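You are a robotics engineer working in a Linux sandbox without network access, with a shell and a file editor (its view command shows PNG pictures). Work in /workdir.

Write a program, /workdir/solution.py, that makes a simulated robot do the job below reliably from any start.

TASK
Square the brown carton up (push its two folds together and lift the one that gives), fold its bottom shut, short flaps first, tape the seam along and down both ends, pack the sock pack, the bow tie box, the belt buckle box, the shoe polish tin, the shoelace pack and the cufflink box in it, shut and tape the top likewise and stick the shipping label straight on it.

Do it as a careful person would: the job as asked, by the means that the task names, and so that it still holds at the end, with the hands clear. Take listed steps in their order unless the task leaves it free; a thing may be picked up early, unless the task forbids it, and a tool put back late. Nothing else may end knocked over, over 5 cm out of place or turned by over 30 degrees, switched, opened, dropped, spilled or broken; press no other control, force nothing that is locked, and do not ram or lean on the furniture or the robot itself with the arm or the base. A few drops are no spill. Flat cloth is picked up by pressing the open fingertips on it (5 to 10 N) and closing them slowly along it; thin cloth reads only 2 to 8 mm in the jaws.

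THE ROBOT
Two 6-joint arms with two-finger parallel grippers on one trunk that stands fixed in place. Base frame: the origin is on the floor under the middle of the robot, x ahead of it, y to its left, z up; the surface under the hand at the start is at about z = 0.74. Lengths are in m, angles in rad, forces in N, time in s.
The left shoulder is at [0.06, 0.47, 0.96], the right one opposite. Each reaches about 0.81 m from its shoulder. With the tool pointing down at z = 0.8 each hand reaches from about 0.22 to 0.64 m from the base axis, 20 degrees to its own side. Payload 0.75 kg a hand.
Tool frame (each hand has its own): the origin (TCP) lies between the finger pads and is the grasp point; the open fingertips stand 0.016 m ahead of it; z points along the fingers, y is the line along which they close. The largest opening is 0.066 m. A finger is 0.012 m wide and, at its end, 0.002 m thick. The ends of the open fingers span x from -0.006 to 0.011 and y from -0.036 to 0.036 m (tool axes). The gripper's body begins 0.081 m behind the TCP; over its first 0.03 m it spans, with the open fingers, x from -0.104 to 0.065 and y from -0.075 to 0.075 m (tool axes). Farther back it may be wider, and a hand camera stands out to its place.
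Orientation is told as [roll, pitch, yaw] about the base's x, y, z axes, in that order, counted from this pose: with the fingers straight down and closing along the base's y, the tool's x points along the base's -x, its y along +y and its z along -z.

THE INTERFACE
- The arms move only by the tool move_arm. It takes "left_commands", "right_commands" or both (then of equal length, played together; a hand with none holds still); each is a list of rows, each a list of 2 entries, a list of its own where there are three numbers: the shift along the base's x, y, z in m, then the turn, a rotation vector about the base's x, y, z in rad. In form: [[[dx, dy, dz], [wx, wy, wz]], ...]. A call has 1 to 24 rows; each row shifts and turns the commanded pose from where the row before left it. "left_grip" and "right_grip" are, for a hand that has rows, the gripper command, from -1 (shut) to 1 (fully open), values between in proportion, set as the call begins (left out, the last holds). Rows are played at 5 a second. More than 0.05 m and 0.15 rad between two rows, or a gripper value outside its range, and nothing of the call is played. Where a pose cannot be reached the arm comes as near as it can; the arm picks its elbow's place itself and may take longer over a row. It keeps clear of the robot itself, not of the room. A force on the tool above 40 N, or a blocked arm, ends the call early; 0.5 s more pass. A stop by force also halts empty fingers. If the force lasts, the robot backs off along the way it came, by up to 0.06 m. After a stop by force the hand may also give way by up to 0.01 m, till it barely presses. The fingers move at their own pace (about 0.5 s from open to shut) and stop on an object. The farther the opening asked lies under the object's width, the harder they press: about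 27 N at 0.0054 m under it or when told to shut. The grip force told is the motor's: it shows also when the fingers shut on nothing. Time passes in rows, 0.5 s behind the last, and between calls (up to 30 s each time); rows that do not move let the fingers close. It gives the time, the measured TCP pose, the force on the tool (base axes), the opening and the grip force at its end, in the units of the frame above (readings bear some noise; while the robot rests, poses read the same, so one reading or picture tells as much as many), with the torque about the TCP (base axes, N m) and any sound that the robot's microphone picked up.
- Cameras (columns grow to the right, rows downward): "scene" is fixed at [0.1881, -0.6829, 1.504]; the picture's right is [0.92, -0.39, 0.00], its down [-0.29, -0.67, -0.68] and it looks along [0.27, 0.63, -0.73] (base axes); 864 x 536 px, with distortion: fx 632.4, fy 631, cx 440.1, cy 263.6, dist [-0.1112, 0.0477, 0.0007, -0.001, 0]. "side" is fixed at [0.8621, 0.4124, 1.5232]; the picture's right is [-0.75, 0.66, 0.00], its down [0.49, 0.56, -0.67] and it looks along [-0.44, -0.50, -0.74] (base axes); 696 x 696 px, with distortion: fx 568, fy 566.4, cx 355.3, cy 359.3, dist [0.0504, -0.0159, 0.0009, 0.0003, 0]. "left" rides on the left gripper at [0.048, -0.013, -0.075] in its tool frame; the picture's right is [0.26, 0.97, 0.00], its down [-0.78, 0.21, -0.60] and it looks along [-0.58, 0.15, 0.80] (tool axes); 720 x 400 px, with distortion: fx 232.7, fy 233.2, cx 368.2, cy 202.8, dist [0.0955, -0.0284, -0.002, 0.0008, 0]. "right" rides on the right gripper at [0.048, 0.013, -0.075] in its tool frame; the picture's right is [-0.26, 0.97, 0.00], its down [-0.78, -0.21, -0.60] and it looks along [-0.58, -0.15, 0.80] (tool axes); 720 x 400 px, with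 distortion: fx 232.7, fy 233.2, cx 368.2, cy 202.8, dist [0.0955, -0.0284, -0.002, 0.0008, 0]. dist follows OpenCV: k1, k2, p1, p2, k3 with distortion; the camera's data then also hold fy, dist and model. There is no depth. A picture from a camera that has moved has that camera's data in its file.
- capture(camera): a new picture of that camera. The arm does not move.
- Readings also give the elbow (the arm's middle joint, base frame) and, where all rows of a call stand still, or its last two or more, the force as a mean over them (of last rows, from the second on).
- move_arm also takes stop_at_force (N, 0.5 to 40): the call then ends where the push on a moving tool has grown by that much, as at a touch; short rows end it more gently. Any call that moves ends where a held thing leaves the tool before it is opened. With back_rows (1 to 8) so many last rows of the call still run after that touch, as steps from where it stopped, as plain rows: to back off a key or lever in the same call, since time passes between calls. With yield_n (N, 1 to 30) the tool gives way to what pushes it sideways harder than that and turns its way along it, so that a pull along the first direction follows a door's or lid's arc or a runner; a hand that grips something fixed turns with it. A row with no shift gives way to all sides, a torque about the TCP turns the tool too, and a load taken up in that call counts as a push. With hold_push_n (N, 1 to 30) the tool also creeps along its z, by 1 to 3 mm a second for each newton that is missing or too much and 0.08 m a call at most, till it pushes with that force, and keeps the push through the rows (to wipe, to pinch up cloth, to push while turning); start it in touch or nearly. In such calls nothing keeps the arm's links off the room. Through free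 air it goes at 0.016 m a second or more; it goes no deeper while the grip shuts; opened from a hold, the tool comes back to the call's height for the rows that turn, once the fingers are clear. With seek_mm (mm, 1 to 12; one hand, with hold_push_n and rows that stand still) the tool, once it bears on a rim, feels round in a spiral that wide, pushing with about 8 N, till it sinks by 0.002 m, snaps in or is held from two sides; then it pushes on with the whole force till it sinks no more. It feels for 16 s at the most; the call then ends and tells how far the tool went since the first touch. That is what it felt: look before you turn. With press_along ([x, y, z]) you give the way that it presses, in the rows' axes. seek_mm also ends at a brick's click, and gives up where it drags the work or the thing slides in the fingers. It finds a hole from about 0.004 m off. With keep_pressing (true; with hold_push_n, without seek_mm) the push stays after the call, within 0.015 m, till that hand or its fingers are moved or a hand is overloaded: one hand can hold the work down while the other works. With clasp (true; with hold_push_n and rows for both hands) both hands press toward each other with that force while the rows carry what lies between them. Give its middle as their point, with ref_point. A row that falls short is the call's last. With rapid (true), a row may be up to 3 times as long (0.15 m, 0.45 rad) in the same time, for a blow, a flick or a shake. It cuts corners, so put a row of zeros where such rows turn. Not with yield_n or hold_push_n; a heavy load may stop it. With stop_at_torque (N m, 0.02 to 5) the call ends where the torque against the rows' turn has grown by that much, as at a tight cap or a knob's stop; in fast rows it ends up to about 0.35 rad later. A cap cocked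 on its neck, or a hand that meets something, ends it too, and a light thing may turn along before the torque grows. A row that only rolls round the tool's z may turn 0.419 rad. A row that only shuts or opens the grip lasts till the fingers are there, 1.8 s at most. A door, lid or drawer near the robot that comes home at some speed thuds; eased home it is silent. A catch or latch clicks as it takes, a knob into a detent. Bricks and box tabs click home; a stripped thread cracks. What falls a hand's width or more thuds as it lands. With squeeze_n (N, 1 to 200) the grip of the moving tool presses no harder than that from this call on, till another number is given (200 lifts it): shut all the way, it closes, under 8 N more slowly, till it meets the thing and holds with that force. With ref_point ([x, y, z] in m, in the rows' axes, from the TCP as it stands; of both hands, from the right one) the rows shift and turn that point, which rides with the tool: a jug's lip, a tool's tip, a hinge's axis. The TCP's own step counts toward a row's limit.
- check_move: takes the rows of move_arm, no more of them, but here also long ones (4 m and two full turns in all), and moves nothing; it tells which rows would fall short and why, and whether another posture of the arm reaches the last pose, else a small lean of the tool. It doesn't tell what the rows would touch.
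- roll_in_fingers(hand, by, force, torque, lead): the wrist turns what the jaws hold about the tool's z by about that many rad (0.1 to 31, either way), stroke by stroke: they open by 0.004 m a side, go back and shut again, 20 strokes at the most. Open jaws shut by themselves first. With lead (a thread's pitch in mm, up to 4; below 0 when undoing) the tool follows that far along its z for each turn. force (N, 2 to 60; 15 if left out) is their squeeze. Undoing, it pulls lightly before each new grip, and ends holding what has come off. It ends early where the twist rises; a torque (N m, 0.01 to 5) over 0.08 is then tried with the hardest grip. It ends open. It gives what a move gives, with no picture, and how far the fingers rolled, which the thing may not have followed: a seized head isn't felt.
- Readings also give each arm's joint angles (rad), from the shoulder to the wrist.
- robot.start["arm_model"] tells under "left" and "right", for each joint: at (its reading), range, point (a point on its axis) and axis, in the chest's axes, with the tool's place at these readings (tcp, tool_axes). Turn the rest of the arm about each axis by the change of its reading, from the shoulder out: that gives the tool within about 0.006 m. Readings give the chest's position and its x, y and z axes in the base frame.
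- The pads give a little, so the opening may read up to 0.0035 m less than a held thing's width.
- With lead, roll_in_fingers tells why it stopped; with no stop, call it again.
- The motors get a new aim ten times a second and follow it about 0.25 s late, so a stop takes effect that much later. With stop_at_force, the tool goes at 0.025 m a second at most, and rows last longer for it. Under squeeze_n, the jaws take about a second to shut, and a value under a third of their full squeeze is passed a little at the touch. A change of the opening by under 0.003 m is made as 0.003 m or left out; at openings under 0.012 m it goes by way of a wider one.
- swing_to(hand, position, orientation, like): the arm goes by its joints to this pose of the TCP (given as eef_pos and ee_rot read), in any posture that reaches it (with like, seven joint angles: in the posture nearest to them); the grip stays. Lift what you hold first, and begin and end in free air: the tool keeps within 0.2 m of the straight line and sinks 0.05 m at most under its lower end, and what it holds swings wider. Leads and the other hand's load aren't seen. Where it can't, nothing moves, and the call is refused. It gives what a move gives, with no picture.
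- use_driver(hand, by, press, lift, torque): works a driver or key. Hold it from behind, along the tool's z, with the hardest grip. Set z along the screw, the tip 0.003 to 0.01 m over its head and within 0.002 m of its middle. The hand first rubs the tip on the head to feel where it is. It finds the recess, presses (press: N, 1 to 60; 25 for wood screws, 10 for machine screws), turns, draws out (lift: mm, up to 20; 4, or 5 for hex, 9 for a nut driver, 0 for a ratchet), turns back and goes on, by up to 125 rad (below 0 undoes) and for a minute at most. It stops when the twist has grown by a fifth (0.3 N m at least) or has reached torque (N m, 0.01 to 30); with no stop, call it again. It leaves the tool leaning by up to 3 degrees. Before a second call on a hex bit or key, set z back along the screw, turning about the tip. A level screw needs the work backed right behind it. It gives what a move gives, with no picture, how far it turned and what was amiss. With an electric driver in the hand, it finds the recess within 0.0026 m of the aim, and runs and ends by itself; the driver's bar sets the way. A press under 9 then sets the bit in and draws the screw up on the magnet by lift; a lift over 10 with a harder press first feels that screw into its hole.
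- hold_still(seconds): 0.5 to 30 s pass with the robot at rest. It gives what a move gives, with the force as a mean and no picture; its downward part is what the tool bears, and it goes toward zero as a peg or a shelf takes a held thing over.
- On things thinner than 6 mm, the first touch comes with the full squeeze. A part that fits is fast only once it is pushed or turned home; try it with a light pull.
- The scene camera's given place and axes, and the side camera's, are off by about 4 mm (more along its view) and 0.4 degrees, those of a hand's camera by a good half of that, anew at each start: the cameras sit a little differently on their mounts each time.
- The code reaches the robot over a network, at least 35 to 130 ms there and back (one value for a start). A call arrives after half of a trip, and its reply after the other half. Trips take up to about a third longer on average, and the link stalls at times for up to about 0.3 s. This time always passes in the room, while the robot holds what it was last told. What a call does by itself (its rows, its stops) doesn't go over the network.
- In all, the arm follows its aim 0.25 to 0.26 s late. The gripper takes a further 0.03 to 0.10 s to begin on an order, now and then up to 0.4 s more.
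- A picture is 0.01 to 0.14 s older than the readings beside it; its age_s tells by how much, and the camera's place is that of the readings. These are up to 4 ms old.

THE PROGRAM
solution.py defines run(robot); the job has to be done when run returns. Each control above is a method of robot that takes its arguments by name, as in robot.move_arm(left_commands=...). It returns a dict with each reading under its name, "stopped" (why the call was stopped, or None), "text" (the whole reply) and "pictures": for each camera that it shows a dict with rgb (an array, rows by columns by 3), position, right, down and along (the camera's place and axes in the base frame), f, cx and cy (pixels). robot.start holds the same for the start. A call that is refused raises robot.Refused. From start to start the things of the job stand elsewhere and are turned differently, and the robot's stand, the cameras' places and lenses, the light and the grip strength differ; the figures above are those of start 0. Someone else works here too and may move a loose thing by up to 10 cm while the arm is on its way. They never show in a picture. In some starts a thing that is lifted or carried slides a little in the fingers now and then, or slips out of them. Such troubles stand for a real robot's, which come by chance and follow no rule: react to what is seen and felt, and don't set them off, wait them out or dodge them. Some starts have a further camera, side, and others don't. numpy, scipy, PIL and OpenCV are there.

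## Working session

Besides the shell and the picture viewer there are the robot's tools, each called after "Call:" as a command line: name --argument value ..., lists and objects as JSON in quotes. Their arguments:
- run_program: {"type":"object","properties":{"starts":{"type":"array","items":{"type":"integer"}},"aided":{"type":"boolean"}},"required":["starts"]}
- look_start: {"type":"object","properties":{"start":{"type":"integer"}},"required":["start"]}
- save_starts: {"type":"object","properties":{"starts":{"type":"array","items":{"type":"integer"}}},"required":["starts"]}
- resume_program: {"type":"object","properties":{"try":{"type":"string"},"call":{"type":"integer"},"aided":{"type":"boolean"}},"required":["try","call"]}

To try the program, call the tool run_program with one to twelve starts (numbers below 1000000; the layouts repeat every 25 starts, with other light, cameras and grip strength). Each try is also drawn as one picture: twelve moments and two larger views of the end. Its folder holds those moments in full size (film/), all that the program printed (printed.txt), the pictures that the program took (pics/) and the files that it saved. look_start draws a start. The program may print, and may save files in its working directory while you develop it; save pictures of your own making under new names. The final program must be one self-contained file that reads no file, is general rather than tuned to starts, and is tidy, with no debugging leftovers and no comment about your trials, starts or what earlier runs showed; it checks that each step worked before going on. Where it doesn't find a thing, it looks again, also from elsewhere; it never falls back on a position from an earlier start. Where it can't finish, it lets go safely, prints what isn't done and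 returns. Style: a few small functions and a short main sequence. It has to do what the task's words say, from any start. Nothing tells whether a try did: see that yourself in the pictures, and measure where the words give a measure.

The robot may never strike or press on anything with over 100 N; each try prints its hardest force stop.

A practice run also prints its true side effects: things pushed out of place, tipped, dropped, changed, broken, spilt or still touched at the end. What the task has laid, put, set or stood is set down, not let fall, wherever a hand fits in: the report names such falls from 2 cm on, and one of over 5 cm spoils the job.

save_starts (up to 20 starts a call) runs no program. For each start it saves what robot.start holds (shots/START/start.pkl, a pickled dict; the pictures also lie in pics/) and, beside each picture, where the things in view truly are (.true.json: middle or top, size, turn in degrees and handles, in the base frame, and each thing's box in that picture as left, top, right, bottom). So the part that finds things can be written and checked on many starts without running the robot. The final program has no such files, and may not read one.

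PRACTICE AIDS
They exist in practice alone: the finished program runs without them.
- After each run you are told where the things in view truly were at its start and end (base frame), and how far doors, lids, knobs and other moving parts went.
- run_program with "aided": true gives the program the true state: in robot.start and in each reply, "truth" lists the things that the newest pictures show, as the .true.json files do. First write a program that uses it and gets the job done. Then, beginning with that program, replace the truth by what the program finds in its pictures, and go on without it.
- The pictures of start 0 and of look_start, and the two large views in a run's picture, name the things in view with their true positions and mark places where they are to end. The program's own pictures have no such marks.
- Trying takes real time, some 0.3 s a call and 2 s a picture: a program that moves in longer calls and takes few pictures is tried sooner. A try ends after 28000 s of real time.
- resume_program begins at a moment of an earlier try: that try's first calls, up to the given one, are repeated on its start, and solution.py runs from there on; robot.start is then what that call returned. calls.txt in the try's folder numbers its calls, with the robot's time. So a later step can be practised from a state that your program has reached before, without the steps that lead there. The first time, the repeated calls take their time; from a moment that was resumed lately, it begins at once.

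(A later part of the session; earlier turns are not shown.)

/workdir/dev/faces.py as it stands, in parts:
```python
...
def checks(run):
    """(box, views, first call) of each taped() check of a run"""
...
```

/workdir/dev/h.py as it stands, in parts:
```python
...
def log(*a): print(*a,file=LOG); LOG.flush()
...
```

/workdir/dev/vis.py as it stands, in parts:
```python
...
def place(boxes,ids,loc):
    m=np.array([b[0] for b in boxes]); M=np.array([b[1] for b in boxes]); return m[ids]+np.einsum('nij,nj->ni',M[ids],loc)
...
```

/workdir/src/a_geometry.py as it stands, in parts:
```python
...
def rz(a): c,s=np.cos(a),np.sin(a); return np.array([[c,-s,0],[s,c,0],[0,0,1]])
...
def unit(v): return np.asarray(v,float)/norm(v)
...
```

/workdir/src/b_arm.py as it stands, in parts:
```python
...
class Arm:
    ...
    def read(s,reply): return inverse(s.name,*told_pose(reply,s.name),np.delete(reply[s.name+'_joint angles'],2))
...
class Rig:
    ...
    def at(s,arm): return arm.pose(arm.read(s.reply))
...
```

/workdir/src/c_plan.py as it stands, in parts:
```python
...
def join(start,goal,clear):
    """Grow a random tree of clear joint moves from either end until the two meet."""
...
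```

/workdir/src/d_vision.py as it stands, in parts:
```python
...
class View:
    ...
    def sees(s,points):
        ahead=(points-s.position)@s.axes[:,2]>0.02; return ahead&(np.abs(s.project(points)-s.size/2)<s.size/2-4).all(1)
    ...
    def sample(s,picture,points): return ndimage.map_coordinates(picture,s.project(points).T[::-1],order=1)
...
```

```bash
cd /workdir && cat src/h_square.py src/i_flaps.py
```

```text
SECTION='Squaring the carton and turning it'
NOTE='Where both hands can work on the upright carton, where it is stood up, and where it is laid down.'
BENCH=np.array([0.385,-0.07,rad(55)]); STOOD=np.array([0.385,-0.15,rad(5)]); LYING=np.array([0.43,-0.08,rad(10)])
def wedge_pose(place,y=0.208,z=-0.001):
    """The shut left hand's pose with its tips at the flat carton's left fold."""
    K=rz(place[2]); M=K@rx(rad(-27))@DOWN; return spot(place)+K@[0,y,z]-M@[0.002,0,0.016],M
def right_fold(angle): return np.array([0,-0.035-SHORT*np.cos(rad(angle)),SHORT*np.sin(rad(angle))])
def crook_pose(place,angle,back=0,lift=0):
    """The open right hand's pose with its outer fingertip at the right fold, when the walls have opened by some degrees."""
    K=rz(place[2]); M=K@rx(rad(np.interp(angle,[100,135],[8,18])))@DOWN
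    return spot(place,lift+0.001-0.004*min(angle/60,1))+K@(right_fold(angle)-Y*back)-M@[0.002,-0.033,0.016],M
def opened(box,corner=np.pi/2):
    """The lying carton as it is when its walls have turned to another angle."""
    return Carton(box.place+rz(box.place[2])@Y*SHORT/2*(np.cos(box.corner)-np.cos(corner)),corner=corner)
def stand_way(box):
    """The right hand's way on to the upper flap of the lying carton, and round with it till the carton stands."""
    half=SHORT/2+BOARD; hinge=np.array([-TALL/2,-np.cos(box.corner)*SHORT/2,half-BOARD/2]); way=[]
    for part in np.linspace(0,1,19):
        tilt=part*np.pi/2; place=box.place+(STOOD-box.place)*min(1,2*part); K=rz(place[2])@ry(tilt); F=K@ry(rad(20)*np.sin(tilt)**2*min(1,9*(1-part)))
        middle=spot(place,half*np.cos(tilt)+(box.rim()-TALL/2)*np.sin(tilt)+0.012*min(10*part,10*(1-part),1)); way.append((middle+K@hinge+F@[-0.05,-0.01,0],F@tool(rz(rad(20))@X,-Z)))
    return [back_off(way[0],0.065)]+way
def can_stand(arm,box,bend):
    try: posture(arm,stand_way(box),lambda path:np.abs(path[:,4]).min()>bend and np.abs(path[:,[3,5]]).max()<3.1-bend)
    except Unreachable: return False
    return True
def can_square(job,place,margin):
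    """Whether both hands can work at the folds of the flat carton at a place, and its walls have room to be overbent."""
    fixed=job.around(job.box,*job.goods); left,right=job.rig.left,job.rig.right
    poses=[(left,wedge_pose(place,0.217,0.006),0.556),(right,crook_pose(place,0,0.012,0.008),0.565),(right,crook_pose(place,135),0.565)]
    if place[0]<0.35+margin or any(norm(p-M[:,2]*WRIST-shoulder(arm.name))>far-margin for arm,(p,M),far in poses): return False
    if footing(area(place,[-0.14,-0.195],[0.14,0.275]),fixed)<margin or any(room_for(arm,pose,stack(fixed),SIDE[arm.name])<margin/2-0.002 for arm,pose,_ in poses): return False
    return can_stand(right,opened(Carton(place,corner=FLAT)),0.22+5*margin)
def squaring_place(job,place):
    """The flat carton's place if it can be squared there, or else the nearest one where it can."""
    if can_square(job,place,0): return place
    shifts=np.mgrid[-0.2:0.11:0.01,-0.1:0.25:0.01,-0.6:0.61:0.05].reshape(3,-1).T
    for shift in shifts[np.argsort(norm(shifts*[1,1,0.15]))]:
        if can_square(job,place+shift,0.012): return place+shift
    raise Trouble('there is no room to square the carton')
def make_room(job):
    """Put the goods out of the way and draw the flat carton to where it can be squared."""
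    box=job.box; here=opened(box,0).place; goal=squaring_place(job,here); zone=[area(place,[-0.145,-0.205],[0.145,0.215]) for place in np.linspace(here,goal,4)]
    zone+=[area(goal,[-0.145,0],[0.145,0.25]),area(goal,[-0.04,0],[0.04,0.285])]
    clear(job,zone+[area(STOOD,[-0.11,-0.14],[0.11,0.14])])
    for _ in range(8):
        here=opened(box,0).place; pulls=[[spot(place,0.011)+rz(place[2])@Y*0.135*end for place in (here,goal)] for end in (1,-1)]
        start,end=max(pulls,key=lambda pull:norm(pull[1]-pull[0])+5*(pull[1]-pull[0])@(pull[0]-spot(here,0.011))*(norm(pull[1]-pull[0])>0.012))
        if norm(end-start)<0.02 and can_square(job,here,0): return
        if not slide(job.rig,job.rig.right,start,end,job.around(box)): break
        box.place[:2]+=(end-start)[:2]/2; job.look_at_box(0.1+20*(box.corner>rad(5)),0.1,['right'])
    raise Trouble('the flat carton could not be drawn into reach')
def bring_to_folds(job,place,angle,poke_height):
    rig=job.rig; left,right=rig.left,rig.right; near={'left':wedge_pose(place,0.217,0.006),'right':crook_pose(place,angle,0.012,poke_height+0.001)}
    travel(rig,left,[raised(left,near['left'],0.08),near['left']],job.around(),-1)
    travel(rig,right,[raised(right,near['right'],0.06),near['right']]+[crook_pose(place,each) for each in np.linspace(angle,135,10)],job.around(),1)
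    if job.box_moved(): return False
    rig.go(**near); rig.settle(left,right,within=0.001); rig.go(0.005,left=wedge_pose(place),right=crook_pose(place,angle,0,poke_height-0.001)); left.way[:]=0
    return True
def lift_fold(rig,place,steps,lift=0):
    """Follow the right fold through some angles, pushing it at the left one; returns how far apart the fingertips have come."""
    left,right=rig.left,rig.right
    for force,angle in steps:
        right.push=force*rz(place[2])@unit(0.205*Y-right_fold(angle)); left.push=-0.9*right.push*[1,1,0]-4*Z
        if not rig.go(0.01,left=[wedge_pose(place)]*3,right=crook_pose(place,angle,0,lift)): return np.inf
    (p,M),(p_right,M_right)=rig.at(left),rig.at(right); return norm(p+M@TIP-p_right-M_right@[0.002,-0.033,0.016])
def gives(rig,place,poke_height):
    """Push the two folds together ever harder and lift the right one; tells whether the walls part, or else lowers it again."""
    flat=lift_fold(rig,place,[(8,1)],poke_height-0.005)
    if flat<np.inf and lift_fold(rig,place,[(10,5),(14,9),(17,13),(20,17),(17,22)],poke_height-0.004)<flat-0.004: return True
    lift_fold(rig,place,[(8,12),(4,3)],poke_height-0.005); return False
def push_open(job,poke_height):
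    """Open the walls, follow the right fold up and over, and bend the walls so far that they spring back square."""
    rig=job.rig; left,right=rig.left,rig.right; place=opened(job.box,0).place; K=rz(place[2]); start=np.degrees(job.box.corner)*(job.box.corner>rad(15))
    def arc(*angles): return [crook_pose(place,angle) for angle in angles]
    if not bring_to_folds(job,place,start,poke_height): return
    if (start or gives(rig,place,poke_height)) and lift_fold(rig,place,[step for step in ((10,35),(6,50),(4,65),(3,74)) if step[1]>start])<np.inf:
        right.push=K@[0,6,-11]; rig.go(0.01,right=arc(*[max(start,77)]*3)); left.relax()
        rig.go(left=[up(wedge_pose(place),0.002),wedge_pose(place,0.255,0.1),raised(left,wedge_pose(place,0.33,0.17),0)]); job.park(left)
        for push,angles in (([0,3,-12],(84,90)),([0,2,-5],(100,110,115)),([0,2,-5],(125,135))): right.push=K@push; rig.go(0.01,right=arc(*angles))
        rig.wait(20); rig.go(0.01,right=arc(130,120,110,100,90)); job.box=opened(job.box)
    left.relax(); right.relax(); p,M=right.pose(); rig.go(0.01,right=[(p,M),(p+K@[0,-0.04,0.05],M)]); lift_off(rig,left)
def square(job):
    for poke_height in (0.008,0.01,0.007,0.012,0.009,0.006):
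        if job.box.corner<rad(30): make_room(job)
        push_open(job,poke_height); job.look_at_box(90,1,or_else=[opened(job.box,corner) for corner in (FLAT,0.8)])
        if job.box.corner>rad(80): return
    raise Trouble('the carton would not open')
def swing_up(job):
    """Pinch the upper flap of the lying carton and swing it upright."""
    rig=job.rig; right=rig.right; lying=job.box; way=stand_way(lying)
    travel(rig,right,way,job.around(),0); rig.go(right=way[1]); rig.settle(right)
    if rig.grip(right,-1)>0.0008: rig.go(right=way[2:]); rig.settle(right,within=0.003); job.box=Carton(STOOD,True,lying.sealed,lying.corner)
    rig.grip(right,0); rig.go(right=raised(right,back_off(right.pose(),0.055),0)); job.look_at_box(8,20,or_else=[lying]*job.box.upright)
def stand_up(job):
    for _ in range(4):
        if not job.box.upright: swing_up(job)
    if not job.box.upright: raise Trouble('the carton could not be stood up')
def clasp_step(hand,state,gap=0,force=0):
    """Pose, push and normal of a shut hand whose tip presses on an end wall.
    The state is the point midway between the two tips, the carton's heading and how far the hands have rolled with it."""
    K=rz(state[3]); normal=-SIDE[hand]*K@Y; lean,dip,roll=rad([54,65,115] if hand=='left' else [45,35,65]); z=-normal*np.cos(lean)+np.sin(lean)*K@ry(dip+state[4])@X
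    return poke(state[:3]+normal*(LONG/2+BOARD+gap),normal,tool(z,np.cross(normal,z))@rz(roll)),-normal*force,normal
def clasp(job,way):
    """Take the carton through some states between two fingertips on its end walls."""
    rig=job.rig; steps=[(way[0],0,3)]+[(state,0,6) for state in way]
    for hand,arm in rig.arms.items(): travel(rig,arm,[clasp_step(hand,way[0],0.035)[0]]+[clasp_step(hand,state)[0] for state in way],job.around(),-1)
    rig.steer(**{hand:[clasp_step(hand,way[0],gap)[0] for gap in (0.02,0.008,0.004)] for hand in SIDE})
    rig.servo(left=[clasp_step('left',*step)[:2] for step in steps],right=[clasp_step('right',*step) for step in steps])
    rig.left.relax(); rig.right.relax(); rig.go(0.01,**{hand:clasp_step(hand,way[-1],0.035)[0] for hand in SIDE})
def on_bench(box): return norm((box.place-BENCH)*[1,1,0.15])<0.022
def bring_back(job):
    """Slide the upright carton back to the bench if it has left it."""
    for _ in range(2):
        if on_bench(job.box): return
        clasp(job,[np.r_[spot(place,job.box.rim()-0.05),place[2],0] for place in np.linspace(job.box.place,BENCH,6)]); job.box.place=BENCH.copy(); job.look_at_box()
def swing_down(job):
    """Lift the carton near one long wall, so that it swings on to the other, and set it down."""
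    box=job.box; start=np.r_[box.at(np.array([-0.048,0,-0.06]))[0],box.place[2],0]; lifted=start+[0,0,0.05,0,0.25]
    arc=[np.r_[spot(LYING,0.188*np.cos(angle))+rz(LYING[2])@X*(0.188*np.sin(angle)-0.13),LYING[2],0.8] for angle in rad([19,26,33,40,45])]
    clasp(job,[*np.linspace(start,lifted,4),*np.linspace(lifted,arc[0]+[-0.02,0,0.022,0,0],7)[1:],*arc]); job.box=Carton(LYING,sealed=True); job.look_at_box(1,20,or_else=[box])
def lay_down(job):
    for _ in range(3):
        if job.box.upright: swing_down(job)
    if job.box.upright: raise Trouble('the carton could not be turned over')
SECTION='Folding the flaps'
NOTE='The force (N) that a fingertip needs to bend a flap.'
CREASE={'long':5.5,'short':4.0}
def on_flap(box,out,angle,M,face=1):
    """Fingertip pose on the flap of the wall that faces `out`, on its outer or inner face, and the way to push it."""
    tilt=rad(angle); normal=face*(np.sin(tilt)*Z+np.cos(tilt)*out); hinge=out*[SHORT+BOARD,LONG+BOARD,0]/2-Z*0.004*abs(out[1])
    point=hinge+np.interp(angle,[0,90,130],[0.064,0.052,0.045])*(np.cos(tilt)*Z-np.sin(tilt)*out)+normal*BOARD/2
    return box.at(*poke(point,normal,M)),-rz(box.place[2])@normal
def flap_step(box,kind,hand,angle,effort=0):
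    """Pose and push of one hand while both bend a pair of flaps."""
    def by_angle(*values): return np.interp(angle,[0,90,160],values)
    if kind=='long': M=attitude(170,-0.7,-0.42) if hand=='left' else attitude(-10,0.55,0.3)
    else: M=attitude(90,0,-by_angle(0.45,0.25,-0.06)) if hand=='left' else attitude(-90,by_angle(0.45,0.1,0),by_angle(0.3,0.25,-0.04))
    pose,way=on_flap(box,-SIDE[hand]*(X if kind=='long' else Y),angle,M); return pose,way*effort*CREASE[kind]
def fold(job,kind,rest,deepest):
    """Bend a pair of flaps from their rest to an angle, a hand on each, and let them spring back."""
    rig=job.rig; box=job.box; first=rest-(25 if kind=='long' else 35); angles=np.r_[rest+np.array([-18,-11,-4,4]),np.linspace(rest+12,deepest,round((deepest-rest)/10))]
    for hand,arm in rig.arms.items():
        way=[flap_step(box,kind,hand,angle)[0] for angle in np.linspace(first,deepest,12)]; travel(rig,arm,[raised(arm,way[0],0.05)]+way,job.around(),1 if (hand,kind)==('left','short') else -1)
    rig.go(**{hand:flap_step(box,kind,hand,first)[0] for hand in SIDE})
    rig.servo(**{hand:[flap_step(box,kind,hand,angle,np.interp(angle-rest,[-4,12,22],[0,0.7,1])) for angle in angles] for hand in SIDE}); rig.wait(4)
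    rig.left.relax(); rig.right.relax(); back={hand:[flap_step(box,kind,hand,angle)[0] for angle in np.arange(deepest-12,deepest*0.4,-15)] for hand in SIDE}
    rig.go(0.012,**{hand:way+[raised(rig.arms[hand],way[-1],0.06)] for hand,way in back.items()}); box.flaps[int(kind=='short')::2]=0.58*deepest
def flap_pinch(box,angle,lift=0):
    """The right hand's pose that pinches the nearer long flap from above."""
    bent=ry(rad(angle)); return box.at(bent@Z*(0.055+lift)-X*(SHORT+BOARD)/2,bent@attitude(-90,0,0.35))
def carry_and_spread(job):
    """Carry the open carton by a flap to where both hands can work on it, and bend its long flaps outward."""
    rig=job.rig; left,right=rig.left,rig.right; box=job.box; there=Carton(BENCH,True,box.sealed); near,far=box.flaps[::2]; shift=BENCH-box.place; shift[2]=wrap(shift[2],np.pi)
    way=[flap_pinch(box,near,0.06),flap_pinch(box,near)]+[up(flap_pinch(Carton(box.place+shift*part,True,box.sealed),near),0.012) for part in np.linspace(0,1,7)]+[flap_pinch(there,near)]
    travel(rig,right,way+[flap_pinch(there,-40)],job.around(),0); rig.go(right=way[1]); rig.settle(right)
    if rig.grip(right,-1)>0.0008:
        rig.go(0.012,right=way[2:]); rig.settle(right); box.place=BENCH.copy()
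        def inside(angle): return on_flap(box,X,angle,attitude(-90,-0.3,-0.5),-1)
        travel(rig,left,[raised(left,inside(far+35)[0],0.05)]+[inside(angle)[0] for angle in (far+35,0,-40)],job.around(),-1); rig.go(0.012,left=[inside(far+35)[0],inside(far+15)[0]])
        steps=list(zip(np.linspace(near,-40,6),np.linspace(far,-40,6),[0,2,3.2,3.7,4.1,4.5]))
        rig.servo(left=[(inside(angle)[0],inside(angle)[1]*force) for _,angle,force in steps],right=[(flap_pinch(box,angle),-inside(0)[1]*force) for angle,_,force in steps])
        left.relax(); right.relax(); rig.go(left=[inside(angle)[0] for angle in (-30,-20,0,15)],right=[flap_pinch(box,angle) for angle in (-32,-25,-21,-21)]); box.flaps[::2]=-18
    rig.grip(right,0); rig.go(left=raised(left,left.pose(),0.05),right=back_off(right.pose(),0.06))
def set_up(job):
    box=job.box; clear(job,[])
    for _ in range(3):
        carry_and_spread(job); job.look_at_box(6,20)
        if on_bench(box) and box.flaps[::2].max()<-7: return
    raise Trouble('the carton could not be set up for folding')
def shut_flaps(job):
    """Fold the short flaps, so far that they stay flat, and then the long ones."""
    box=job.box
    for _ in range(3):
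        fold(job,'short',0,160); job.look_at_box(6,10); fold(job,'long',box.flaps[::2].min(),90); job.look_at_box(4,60)
        if box.flaps[::2].min()>38: return
        set_up(job)
    raise Trouble('the flaps would not fold shut')
```

```bash
cd /workdir && cat src/j_tape.py src/k_label.py src/z_main.py dev/faces.py
```

```text
SECTION='Taping'
ROLLER=0.011; END=LONG/2+BOARD
class Seat:
    """How the gun sits in the right hand: turned about the line of the jaws, and slid along and across its handle.
    Points of the held gun are given from the middle of its roller."""
    def __init__(s,arm,slip=(0,0,0)):
        s.slip=np.array(slip); s.grip=np.array([-0.188+slip[1],0.034,-0.003+slip[2]]); s.M=ry(-rad(37)-slip[0])@DOWN@rz(np.pi); s.arm=arm
    def hand(s,p,G): return p+G@s.grip,G@s.M
    def in_tool(s,points): return (points-s.grip)@s.M
    def load(s):
        """Tell the arm what it now holds."""
        spheres=np.array([[0,0,0,.03],[-.103,.059,0,.06],[-.045,.025,0,.035],[-.24,.034,0,.016],[-.285,.034,0,.016]])
        s.arm.held=np.column_stack([s.in_tool(spheres[:,:3]),spheres[:,3]]); s.arm.lever=s.in_tool(np.zeros(3)); s.arm.load=s.in_tool(np.array([-0.11,0.045,0])),3.0; return s
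    def over(s,box,along,height,lean):
        """Hand pose that puts the roller there in the seam's plane, with the handle leant forward by some degrees."""
        return s.hand(*box.at(np.array([0,along,height+BOARD/2]),rx(-rad(lean))@np.column_stack([-Z,-Y,-X])))
def measure_seat(rig):
    """See how the gun hangs, with the left hand's camera looking at it along the seam."""
    views=[rig.shoot('scene'),rig.shoot('left')]; p,M=rig.at(rig.right); handle,roll=(hulls[0] for _,hulls in Gun.parts[:2])
    web=np.vstack([drum(Gun.roller,ROLLER+0.001,0.024),drum([0.04,-0.035,0.029],0.001,0.024)])
    def model(slip):
        seat=Seat(rig.right,slip); placed=[p+seat.in_tool(points-Gun.roller)@M.T for points in (handle,roll,web)]; return [(BLUE,placed[:1]),(CARD,placed[1:])]
    slip,share=match(views,model,[(turn,0,0.004) for turn in np.arange(-0.2,0.6,0.1)],[0.05,0.003,0.003])
    if share<0.3 or rig.width(rig.right)<0.012: raise Trouble('the tape gun has slipped from the hand')
    return Seat(rig.right,slip).load()
def gun_way(arm,gun,place,heights):
    """Poses that hold the lying gun by its handle, nose up above the table, and the joints for the first of them."""
    p,K=gun.frame(place); p,M=Seat(arm).hand(p+K@gun.roller,K)
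    for turn in rad([0,4,-4,7,-7,10,-10,14,-14]):
        way=[(p+Z*height,rz(turn)@rv(-4.5*max(height,0)*K@Y)@M) for height in heights]
        try: return way,posture(arm,way,lambda path:np.abs(path[:,[3,5]]).max()<2.92 and path[:,4].min()>0.16)
        except Unreachable: continue
    raise Unreachable('the tape gun is out of reach')
def take_gun(job):
    rig=job.rig; right=rig.right; gun=job.gun
    for _ in range(4):
        travel(rig,right,gun_way(right,gun,gun.place,(0.06,0,0.08))[1],job.around(),0.6)
        if job.look_for(gun,right)>0.015: continue
        gun.home=gun.place if gun.home is None else gun.home; way,_=gun_way(right,gun,gun.place,(0.06,0,0.08)); rig.go(0.01,right=way[1]); rig.settle(right)
        if 0.015<rig.grip(right,-1)<0.026 and Seat(right).load() and rig.go(0.012,right=way[2]) and rig.width(right)>0.015: return
        right.let_go(); rig.grip(right,0.6); rig.go(right=way[0])
    raise Trouble('the tape gun could not be picked up')
def put_gun(job):
    """Lay the gun back where it was first taken from."""
    rig=job.rig; right=rig.right; gun=job.gun
    for _ in range(3):
        if not len(right.held): take_gun(job)
        way,q=gun_way(right,gun,gun.home,(0.09,0.004,-0.002,0.06)); Seat(right).load(); travel(rig,right,q,job.around(gun))
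        rig.go(0.012,right=way[1]); right.let_go(); rig.go(0.01,right=way[2]); rig.grip(right,0.6); rig.go(right=way[3]); gun.place=gun.home; job.look_for(gun,right)
        if norm(gun.place[:2]-gun.home[:2])<0.03 and abs(wrap(gun.place[2]-gun.home[2]))<rad(15): return
    raise Trouble('the tape gun could not be put back')
def hold_pose(box,astride,height=0):
    """The left hand's pose that holds the long flaps down: astride the seam near its end, or beside the tape."""
    point,M=([0,0.08,0],tool([0,-1,-1],X)) if astride else ([0.045,0,0],attitude(170,-0.45,-0.35))
    return box.at(*poke(point+Z*(height+BOARD/2),Z,M))
def hold_down(job,astride):
    """Press the long flaps down with the left hand; tells whether they have come flat."""
    rig=job.rig; left=rig.left; box=job.box; top=0.075 if astride else 0.04; flat=hold_pose(box,astride)
    travel(rig,left,[hold_pose(box,astride,top),flat],job.around(job.gun),1 if astride else -1)
    rig.servo(left=[(hold_pose(box,astride,height),-Z*astride*np.interp(height,[0,0.04,0.055],[13,7,0])) for height in np.arange(top-0.02,0,-0.015)])
    for force in (17,20,23) if astride else (9,):
        rig.servo(left=[(flat,-Z*force,Z)]*2)
        if left.give[2]<0.002: break
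    box.flaps[::2]=90; return left.give[2]<0.006
def brace(rig,force):
    """Have the holding hand also push sideways, against the roller."""
    rig.left.push=force+Z*rig.left.push[2]; return rig.go(left=rig.left.pose())
def lift_hold(job): lift_off(job.rig,job.rig.left); job.park(job.rig.left)
def feel_wall(rig,at,ahead,reach,width):
    """Reach on towards the far end wall until it has pried the jaws to a width; returns the reach."""
    while rig.width(rig.right)<width and reach<-END+0.045:
        reach+=0.004
        if not rig.servo(right=[(at(reach,-0.06,-8),np.interp(reach+END,[-0.012,0],[0,4])*ahead)]): break
    return reach
def roll_up(rig,at,ahead):
    """Press the roller on the far end wall till the tape is heard to take, and roll up it and on to the first half of the seam.
    A weak grip has to be pried further for that."""
    right=rig.right; shut=rig.width(right); pry=np.interp(rig.reply['right_grip_force'],[17,20,26],[0.0022,0.0015,0.0004]); brace(rig,-2*ahead)
    touch=feel_wall(rig,at,ahead,-END-0.02,shut+0.00025); reach=feel_wall(rig,at,ahead,touch,shut+pry); rig.heard=''
    for _ in range(4):
        if not rig.servo(right=[(at(reach,height,-8),4*ahead) for height in (-0.05,-0.04,-0.03,-0.02)]): return False
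        if 'rip' in rig.heard: break
        reach+=0.008; rig.servo(right=[(at(reach,height,-8),4*ahead) for height in (-0.04,-0.06)])
    else: return False
    steps=[(np.interp(height,[-0.015,0.005],[reach,touch+0.005]),height,np.interp(height,[0,0.012],[4,0])) for height in (-0.011,-0.002,0.008,0.019)]
    if not rig.servo(right=[(at(along,height,-8),force*ahead) for along,height,force in steps]): return False
    right.relax(); rig.steer(right=[at(touch+0.011,0.019,-8)]*2); right.relax()
    return rig.servo(right=[(at(along,ROLLER,np.interp(along,[-0.12,0],[-8,0])),-6*Z,Z) for along in np.r_[touch+0.011,np.linspace(touch+0.011,0.03,9)]])
def roll_down(job,at,ahead):
    """Roll along the rest of the seam while the holding hand changes its place, and down the near end wall, where the
    roller sinks as the jaws are pried."""
    rig=job.rig; right=rig.right; lift_hold(job); shut=rig.width(right)
    if not rig.servo(right=[(at(along,ROLLER,np.interp(along,[0.04,0.115],[0,63])),-5*Z,Z) for along in np.linspace(0.045,END-0.008,6)]): return False
    hold_down(job,False); right.bias=np.zeros(6)
    if not rig.servo(right=[(at(END+0.002,ROLLER,63),-3*Z),(at(END+0.012,0.008,63),NO_PUSH),(at(END+0.017,-0.004,63),NO_PUSH)]): return False
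    right.bias=np.zeros(6); brace(rig,4*ahead)
    for height in (-0.004,-0.006,*np.arange(-0.016,-0.06,-0.01)):
        if not rig.servo(right=[(at(END+ROLLER,height,63),-6*ahead,ahead)]): return False
        if height-14*(rig.width(right)-shut)<-0.06: break
    right.relax(); p,M=at(END+0.04,height,63); rig.go(0.012,right=(p,M)); return True
def lay_tape(job):
    """Roll one strip up the far end wall, along the seam and down the near end wall, and snap it off there."""
    rig=job.rig; right=rig.right; box=job.box; K=rz(box.place[2]); seat=Seat(right)
    def at(*where): return seat.over(box,*where)
    travel(rig,right,[at(-END-0.03,0.03,-8),at(-END-0.03,-0.06,-8),at(-END,ROLLER,-8),at(0,ROLLER,0),at(END,ROLLER,63),at(END+0.03,-0.06,63)],job.around(job.gun))
    if not rig.left.in_step: raise Trouble('the hold on the flaps was lost')
    seat=measure_seat(rig); rig.steer(right=[at(-END-0.03,-0.02,-8),at(-END-0.03,-0.06,-8),at(-END-0.02,-0.06,-8)]); right.widest=rig.width(right)+0.005
    laid=roll_up(rig,at,K@Y) and roll_down(job,at,K@Y); right.widest=1; brace(rig,NO_PUSH)
    if not laid: lift_off(rig,right)
    p,M=right.pose(); rig.go(right=(p+K@[-0.11,0.01,0.02],M)); lift_hold(job)
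def shows_tape(view,points,normal):
    """Whether the two inner ones of four points on a face differ as tape does from the card at the two outer ones."""
    if not view.sees(points).all() or unit(view.position-points[1])@normal<0.15: return False
    colours=np.log(np.column_stack([view.sample(channel,points) for channel in cv2.split(view.colour)])); sides=colours[::3]; change=colours[1:3,None]-sides
    return bool((sides[:,0]-sides[:,2]>0.2).all() and (norm(change)>0.13).all() and (change[:,:,0]>-0.15).all())
def tape_gaps(box,views):
    """At how many points of the seam, and of the end walls below it, no view shows tape."""
    K=rz(box.place[2]); line=[(along,BOARD/2,Z) for along in np.linspace(-0.11,0.11,12)]+[(end*END,-depth,end*Y) for end in (-1,1) for depth in (0.014,0.024,0.034)]
    rows=[(box.at(np.array([0,along,height]))[0]+np.outer([-0.055,-0.006,0.006,0.055],K@X),K@normal) for along,height,normal in line]
    return sum(not any(shows_tape(view,*row) for view in views) for row in rows)
def taped(job):
    rig=job.rig; box=job.box; job.look_at_box(2,50); views=[rig.shoot('scene')]
    for arm,along,stands in ((rig.left,END,[(0.17,0,0.17,0)]),(rig.right,-END,[(0.05,-0.19,0.13,0)]),(rig.right,-0.03,SPYING),(rig.left,0.03,SPYING),(rig.right,-END,[(0.08,-0.17,0.19,0)])):
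        views+=look(rig,arm,box.at(np.array([0,along,-0.01]))[0],stands,job.around()); job.park(arm)
        if not tape_gaps(box,views): return True
    return False
def tape(job):
    for _ in range(4):
        bring_back(job)
        if hold_down(job,True) and not job.box_moved():
            take_gun(job)
            if not job.rig.left.in_step: lift_off(job.rig,job.rig.left); hold_down(job,True)
            lay_tape(job); put_gun(job)
        else: lift_hold(job)
        if taped(job): return
    raise Trouble('the tape does not cover the seam and both ends')
SECTION='The label'
PINCH=0.014; BESIDE=0.042
def label_grasp(label,spin,flip,pitch,back=0,lift=0):
    """The left hand's pose at the label's free end, or some way back from it."""
    p,K=label.frame(); M=K@ry(pitch)@rz(spin)@tool(X,flip*Z); return p+K@[PINCH-label.size[0]/2-back,0,label.height+lift]-M@TIP,M
def label_lay(box,spin,flip,slope,back=0):
    """The left hand's pose while the label's far end rests in its place beside the seam and the label has that slope."""
    free=(Label.size[0]-PINCH)*0.985; M=rz(-np.pi/2)@ry(rad(31)/np.cos(spin)**0.5)@rz(spin)@tool(X,flip*Z)
    tip=np.array([BESIDE,free*np.cos(rad(slope))-Label.size[0]/2+back,BOARD/2+0.003+free*np.sin(rad(slope))+0.3*back]); return box.at(tip-M@TIP,M)
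def take_label(job):
    """Draw the label off its feeder; returns the spin and the flip of the grasp."""
    rig=job.rig; left=rig.left; label=job.label; travel(rig,left,PARK,job.around()); job.look_for(label,left,True); stacked=stack(job.around(label))
    def way(*grip): return [label_grasp(label,*grip,*step) for step in ((0.04,0),(0.02,0),(0,0),(0.01,0.002),(0.04,0.012),(0.07,0.06),(0.08,0.12))]
    def merit(grip): return min(room_for(left,pose,stacked,-0.3) for pose in way(*grip)[::2])-0.01*abs(grip[0])-0.01*grip[2]
    grip=max([(spin,flip,pitch) for spin in rad(np.arange(-60,61,15)) for flip in (1,-1) for pitch in rad([18,28,38])],key=merit)
    if merit(grip)<-0.015: raise Trouble('there is no room to take the label')
    poses=way(*grip); travel(rig,left,poses,job.around(),-0.3); rig.settle(left); rig.steer(left=poses[1:3]); rig.settle(left); rig.grip(left,-1); rig.go(0.01,left=poses[3:])
    left.held=np.array([[0,0,0.05,0.045],[0,-0.02*grip[1],0.09,0.045]]); return grip[:2]
def dab_pose(box,x,y,height=0): return box.at(*poke(np.array([BESIDE+x,y,BOARD/2+height]),Z,attitude(0,0.55,0.15)))
def dab(job,x,y):
    """Press the right fingertips on the label at a point given from its middle."""
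    rig=job.rig; rig.right.push=NO_PUSH; rig.go(right=up(rig.right.pose(),0.012)); rig.steer(right=[dab_pose(job.box,x,y,0.01)])
    rig.right.push=-7*Z; rig.go(right=[dab_pose(job.box,x,y)]*3)
def lay_label(job,grip):
    """Lower the label on to the carton from its far end, pin it there, let go and dab it down all over."""
    rig=job.rig; left,right=rig.left,rig.right; box=job.box; way=[label_lay(box,*grip,slope) for slope in (42,32,22,12,7)]
    travel(rig,left,[up(way[0],0.03)]+way,job.around(job.label)); rig.settle(left); rig.steer(left=way); left.let_go()
    travel(rig,right,[dab_pose(box,0,-0.045,0.04),dab_pose(box,0,-0.045),dab_pose(box,0,0.05)],job.around(job.label),-1); dab(job,0,-0.045); dab(job,0,-0.02)
    rig.grip(left,-0.75); left.relax(); rig.go(0.005,left=[label_lay(box,*grip,7,0.06),up(label_lay(box,*grip,7,0.06),0.04)]); job.park(left)
    for y in np.linspace(-0.046,0.046,5):
        for x in (-0.024,0,0.024): dab(job,x,y)
    right.relax(); rig.go(right=up(right.pose(),0.05))
def label_skew(job):
    """By how many degrees the label on the carton is off the line of the seam, or None if it does not show there."""
    rig=job.rig; job.look_at_box(1,1); box=job.box; views=look(rig,rig.right,box.at(X*BESIDE)[0],SPYING,job.around()); job.park()
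    def model(x): return [(LIGHT,[corners((*box.at(np.array([x[0],x[1],BOARD/2]),rz(x[2])),np.r_[Label.size[::-1]/2,0]))])]
    (across,along,skew),share=match(views+[rig.shoot('scene')],model,[(BESIDE,0,0)],[0.005,0.005,0.05])
    return np.degrees(abs(skew)) if share>0.5 and np.hypot(across-BESIDE,along)<0.04 else None
def stick_label(job):
    for _ in range(3):
        if job.label.skew is None: lay_label(job,take_label(job)); job.label.skew=label_skew(job)
    if job.label.skew is None: raise Trouble('the label does not show on the carton')
    if job.label.skew>5: raise Trouble(f'the label sits {job.label.skew:.0f} degrees askew')
SECTION='The job'
STEPS=[('find the things',survey),('square the carton',square),('stand it bottom up',stand_up),('spread the bottom flaps',set_up),('fold the bottom shut',shut_flaps),('tape the bottom',tape),
       ('lay it down',lay_down),('stand it top up',stand_up),('spread the top flaps',set_up),('pack the goods',pack),('fold the top shut',shut_flaps),('tape the top',tape),
       ('stick the label on',stick_label)]
def withdraw(job):
    """Lift the hands, put back whatever they hold, and take them away from the table."""
    rig=job.rig
    for arm in rig.arms.values():
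        if rig.width(arm)<0.012: arm.let_go(); rig.grip(arm,max(arm.grip,-0.5))
        lift_off(rig,arm)
    if job.carried: put_back(job)
    job.park(rig.left)
    if len(rig.right.held): put_gun(job)
    job.park(rig.right)
def do(job,step):
    """Do a step; if it meets trouble, take the hands away, look afresh and try it again."""
    for _ in range(2):
        try: return step(job)
        except (Trouble,job.rig.robot.Refused):
            withdraw(job)
            if job.box: job.look_at_box(10,30)
    step(job)
def run(robot):
    job=Job(robot)
    for done,(_,step) in enumerate(STEPS):
        try: do(job,step)
        except Exception as trouble: print(f'Stopped because {trouble}. Not done:',', '.join(name for name,_ in STEPS[done:])); break
    with contextlib.suppress(Trouble,robot.Refused): withdraw(job)
"""faces.py RUN:call ... : rectified end walls and top of the carton from the views of a taped() check"""
exec(open('/workdir/dev/lib.py').read())
import re
def checks(run):
    """(box, views, first call) of each taped() check of a run"""
    d=sorted(glob.glob(f'/workdir/runs/{run}*'))[-1]; job=restore(run,5); S=shots(run); out=[]; step=0; box=None
    for l in open(d+'/log.txt'):
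        if m:=re.match(r'## STEP (\d+)',l): step=int(m[1])
        if m:=re.match(r'## (\d+) box [1-9]\d* U .*?s \[(.*?)\] (\S+) c',l): box=Carton([*map(float,m[2].split()),rad(float(m[3]))],True,step>6); box.flaps[:]=90; first=int(m[1])
        if m:=re.match(r'## (\d+) tape_gaps',l):
            if not out or out[-1][2]!=first: out.append([box,None,first,0])
            out[-1][3]=int(m[1])
    for o in out: o[1]=lambda o=o:[view_of(job.rig,s) for s in S if o[2]-14<=s[0]<=o[3]]
    return out
def face(v,box,kind):
    u=np.arange(-0.06,0.06,0.0006)
    if kind==0: a,b=np.meshgrid(np.arange(-0.125,0.125,0.0006),u); P=np.stack([b,a,a*0+BOARD/2],-1); n=Z
    else: a,b=np.meshgrid(-np.arange(-0.005,0.11,0.0006),u); P=np.stack([b,a*0+kind*END,a],-1); n=kind*Y
    K=rz(box.place[2]); W=box.at(np.zeros(3))[0]+P.reshape(-1,3)@K.T
    if unit(v.position-W.mean(0))@(K@n)<0.15 or v.sees(W).mean()<0.5: return None
    im=np.stack([v.sample(v.rgb[:,:,c].astype(np.float32),W) for c in (2,1,0)],-1).reshape(*a.shape,3); return (255*np.clip(im/max(np.percentile(im,90),20)*0.75,0,1)).astype(np.uint8)
if __name__=='__main__':
  rows=[]
  for arg in sys.argv[1:]:
    run,k,*kinds=arg.split(':'); box,views,*_=checks(run)[int(k)]; views=views(); ims=[]
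    for kind in map(int,kinds or (-1,1,0)):
        for v in views:
            im=face(v,box,kind)
            if im is not None: im=np.ascontiguousarray(im); cv2.putText(im,f'{v.name[0]}{v.call}:{kind}',(2,14),0,0.5,(255,255,255),1); ims.append(im)
    line=[]; w=0
    for im in ims+[None]:
        if im is None or w+im.shape[1]>1900: rows.append(np.hstack(line+[np.zeros((200,1900-w,3),np.uint8)])); line=[]; w=0
        if im is not None: line.append(im); w+=im.shape[1]
  cv2.imwrite('/workdir/v/m.png',np.vstack(rows))
```

```bash
cd /workdir && python3 - <<'E'
import sys; sys.argv=['x']
exec(open('/workdir/dev/faces.py').read().split("if __name__")[0])
import glob
for d in sorted(glob.glob('runs/0[78]*')):
    r=d.split('/')[1]
    try: c=checks(r); print(r,[(o[2],o[3],o[0].sealed) for o in c])
    except Exception as e: pass
E
python3 dev/faces.py 081_start36:0:-1:1 081_start36:1:-1:1 081_start36:2:-1:1 081_start38:0:-1:1 081_start44:0:-1:1 081_start44:1:-1:1
```

```text
075_start0 [(566, 593, False)]
078_start0 [(513, 543, False), (624, 652, False), (764, 792, False)]
078_start1 [(919, 944, False), (1060, 1085, False), (1201, 1211, False)]
079_start1 []
081_start26 [(478, 505, False), (617, 644, False), (792, 817, False), (929, 954, False), (1080, 1105, False), (1218, 1243, False), (1355, 1381, False), (1494, 1520, False), (1647, 1673, False), (1786, 1812, False), (1923, 1949, False), (2061, 2087, False)]
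081_start36 [(416, 427, False), (862, 889, True), (1008, 1035, True), (1148, 1175, True)]
081_start38 [(521, 543, False)]
081_start44 [(588, 599, False), (1010, 1036, True)]
```

View /workdir/v/m.png

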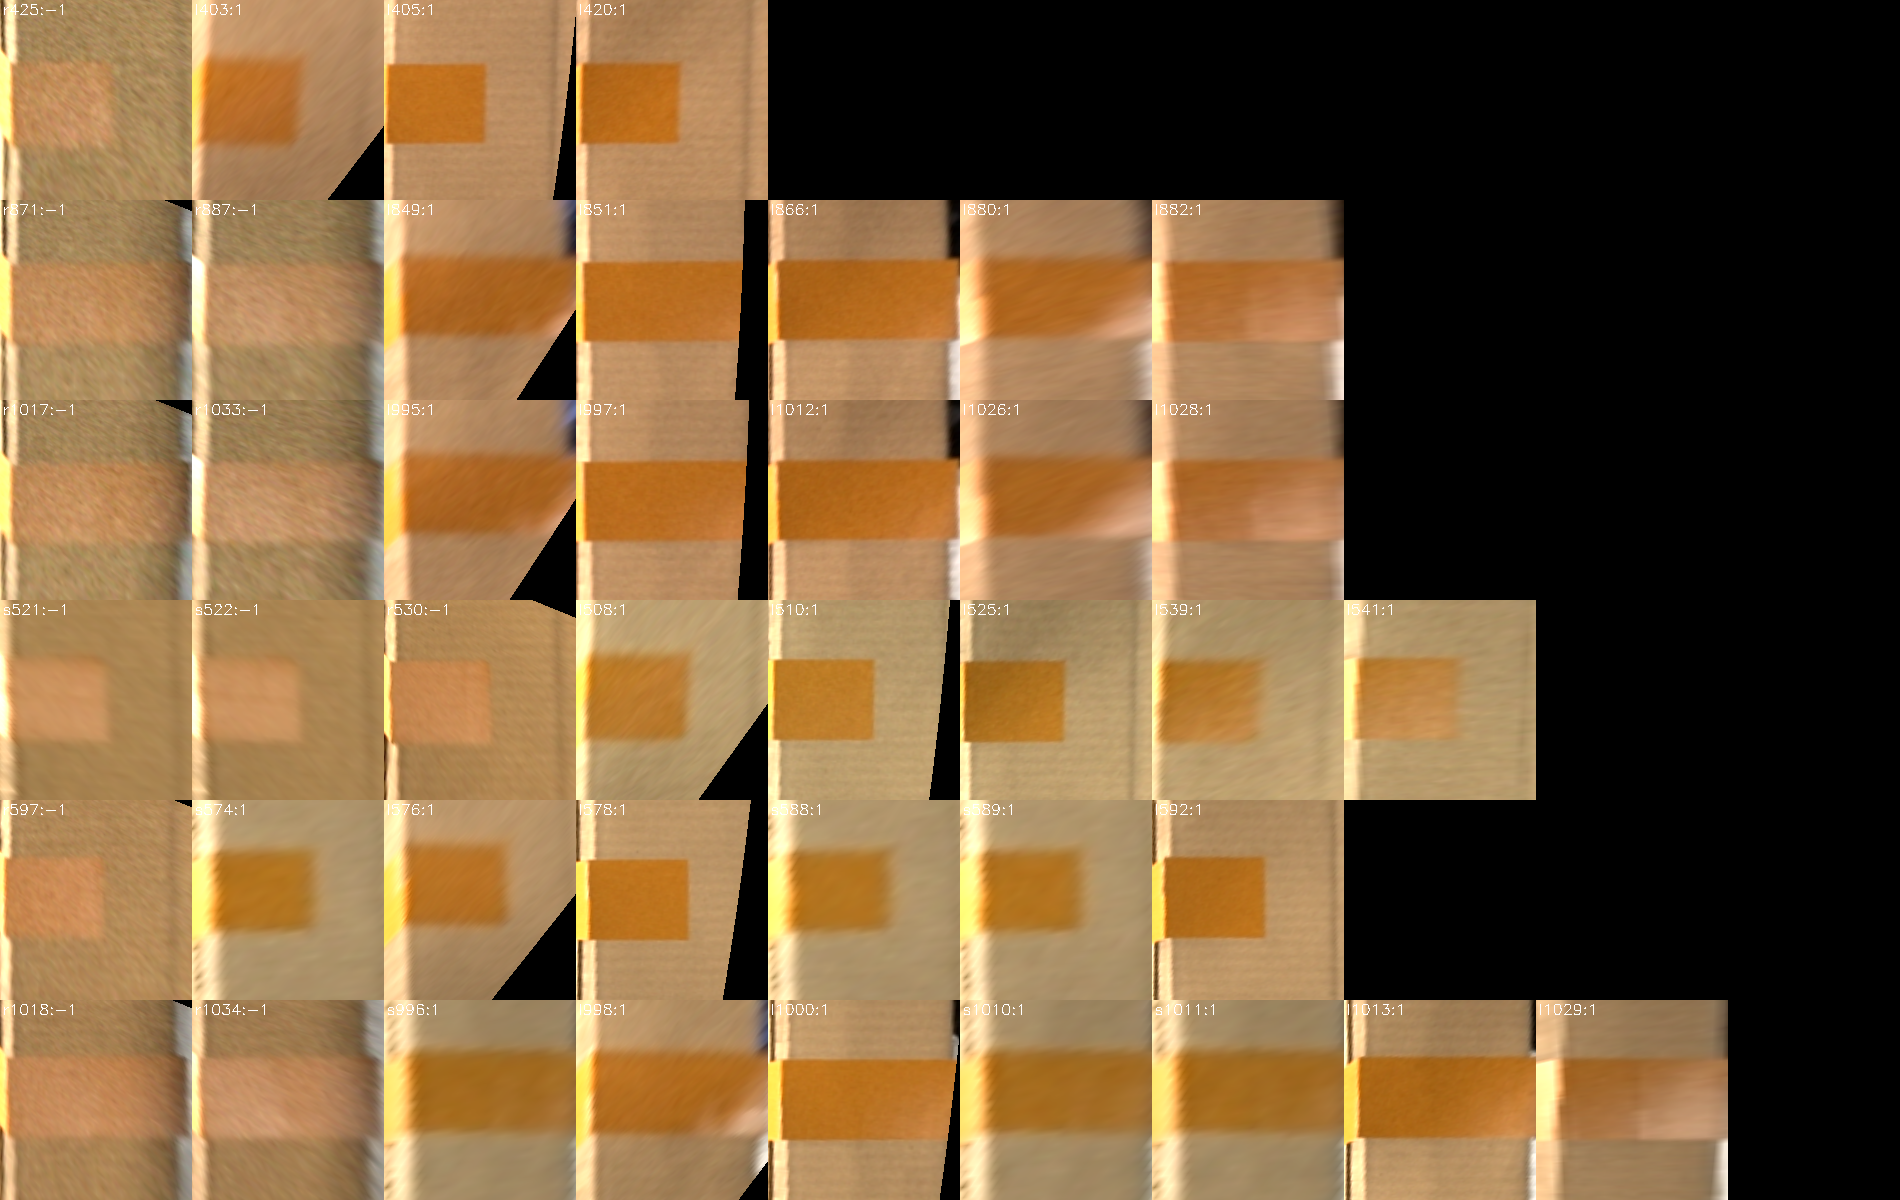

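```bash
cd /workdir && cat > dev/tp.py <<'E'
import sys
exec(open('/workdir/dev/faces.py').read().split("if __name__")[0])
np.set_printoptions(precision=2,suppress=True,linewidth=200)
def change(view,point,across,normal):
    patch=np.mgrid[-0.006:0.0061:0.002,-0.004:0.0041:0.002].reshape(2,-1).T@[across,np.cross(across,normal)]
    points=(point+np.outer([-0.052,0,0.052],across))[:,None]+patch
    if not view.sees(points[:,0]).all() or unit(view.position-point)@normal<0.15: return None
    return np.log(np.array([view.sample(channel,points.reshape(-1,3)).reshape(3,-1).mean(1) for channel in cv2.split(view.colour)]).T)
for arg in sys.argv[1:]:
    run,k=arg.split(':'); box,views,*_=checks(run)[int(k)]; views=views(); K=rz(box.place[2]); print(arg)
    for name,along,height,normal in [('top',a,BOARD/2,Z) for a in (-0.11,0,0.11)]+[('far',-END,-0.016,-Y),('far',-END,-0.034,-Y),('farbare',-END,-0.08,-Y),('near',END,-0.016,Y),('nearbare',END,-0.08,Y)]:
        out=[]
        for v in views:
            c=change(v,box.at(np.array([0,along,height]))[0],K@X,K@normal)
            if c is None or (c[::2,0]-c[::2,2]<0.2).any(): continue
            d=c[1]-c[::2]; out.append('%s%.0f,%.0f,%.0f'%(v.name[0],100*(d[:,0]-d[:,1]).min(),100*(d[:,0]-d[:,2]).mean(),100*d[:,0].mean()))
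        print('  ',name,' '.join(out[:9]))
E
python3 dev/tp.py 081_start26:0 081_start36:0 081_start36:1 081_start38:0 078_start0:0 078_start1:0
```

```text
081_start26:0
   top r24,93,1 r23,85,4 s20,63,6 s21,64,6 r18,47,7 r23,88,4 r19,50,7 l26,101,2 r3,-3,19
   top l22,83,6 l23,92,3 r24,87,4 r21,69,5 s9,15,13 s9,15,12 r23,80,3 r20,62,8 r1,-10,20
   top l23,88,6 l23,87,5 r20,64,82 s2,-5,21 s2,-5,22 l23,85,1 l16,43,11 l16,37,9
   far r13,24,12 r5,-2,18
   far r10,16,15 r5,-4,20
   farbare r-1,-0,-1 r0,-1,1
   near l13,46,-3 l26,118,-1 l27,133,-7 l15,61,-4 l23,102,-4
   nearbare l0,1,7 l3,10,4 l-0,-1,5
081_start36:0
   top r23,84,2 r22,77,4 s22,75,4 s23,77,6 r19,51,5
   top l22,83,5 l23,89,3 r23,86,3 r21,70,4 s22,71,4 s21,70,3 r21,71,4
   top l23,84,6 l24,86,6 s20,54,7 s19,54,7 l23,84,2
   far r10,13,15
   far r8,10,16
   farbare r-1,-2,-2
   near l25,93,2 l25,111,1 l26,120,-2
   nearbare l-0,-0,1 l-0,-0,5
081_start36:1
   top r25,85,-1 r22,72,2 s23,76,6 s23,80,4 r16,45,3 r22,77,3 r16,34,5 l25,94,2 r7,9,13
   top l23,84,4 l23,88,2 r22,85,3 r20,67,3 s21,69,4 s21,71,3 r18,50,7 r3,-6,19 l21,69,2
   top l22,82,4 l23,85,3 r22,76,4 r19,58,45 s18,49,6 s18,49,6 l24,85,0 l11,22,12 l13,28,9
   far r10,14,14 r8,6,17
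   far r10,12,13 r7,2,18
   farbare r10,15,13 r9,7,17
   near l26,97,-6 l25,107,-4 l26,119,-7 l24,86,4 l23,72,-1
   nearbare l23,87,2 l23,100,6 l22,74,7 l13,26,12
081_start38:0
   top r23,83,3 r23,80,3 s4,-0,19 s4,0,19 r18,50,5 r23,86,4 r21,59,6 l26,98,4
   top l22,85,5 l23,88,2 r23,84,4 r21,72,4 s6,3,16 s6,3,16 r20,68,5 r3,-8,20 l23,78,2
   top l23,86,6 l23,86,4 r19,68,97 s18,47,9 s18,48,9 l23,84,2 l15,33,10 l19,52,7
   far s8,5,19 s8,5,19 r11,15,15
   far s8,3,19 s8,4,19 r10,12,16
   farbare s0,-0,0 s1,0,1 r0,0,-0
   near l24,90,0 l23,94,-0 l25,111,-6 l23,85,-3 l19,53,3
   nearbare l0,1,-1 l-0,0,4 l-0,-0,0 l-0,0,1
078_start0:0
   top l-3,-8,69 l-1,-1,-18 r0,0,0 r-0,-0,2 s-5,-11,76 s-5,-11,77 l-19,-44,-148 r-4,-12,126 r-0,-1,33
   top l-20,-25,110 l9,24,-195 s-21,-24,130 s-22,-25,131 l-2,-6,74 r0,0,-2 r-1,-1,52 r-3,-6,-22 l0,1,-39
   top r0,0,-1 r-0,0,1 s0,-0,39 s-0,-1,39 l-1,-3,77 r0,1,31 l0,1,29
   far r4,9,1 r3,5,2
   far r13,25,8 r8,10,14
   farbare r0,-1,1 r-0,0,0
   near l-1,-1,4
   nearbare 
078_start1:0
   top r23,85,2 r22,78,3 s26,99,3 s26,100,3 r19,48,6 r24,88,3 r18,51,6 r6,1,17
   top l22,84,5 l23,86,3 r23,84,4 r21,71,4 s23,88,3 s23,89,3 r21,73,3 r20,63,16 r3,-9,20
   top l22,84,5 l23,84,3 s23,83,4 s23,83,4 l22,81,1 l14,34,12 l16,42,8
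   far r0,1,-2 r-1,1,0
   far r1,2,-0 r0,1,-0
   farbare r1,1,1 r-0,-2,3
   near l16,47,1 l26,108,-1 s26,126,-1 s25,120,-1 l25,108,-1 l14,39,9 l18,53,4
   nearbare s0,1,1 s1,0,2 l-0,0,4 l0,1,4 l-0,0,2
```

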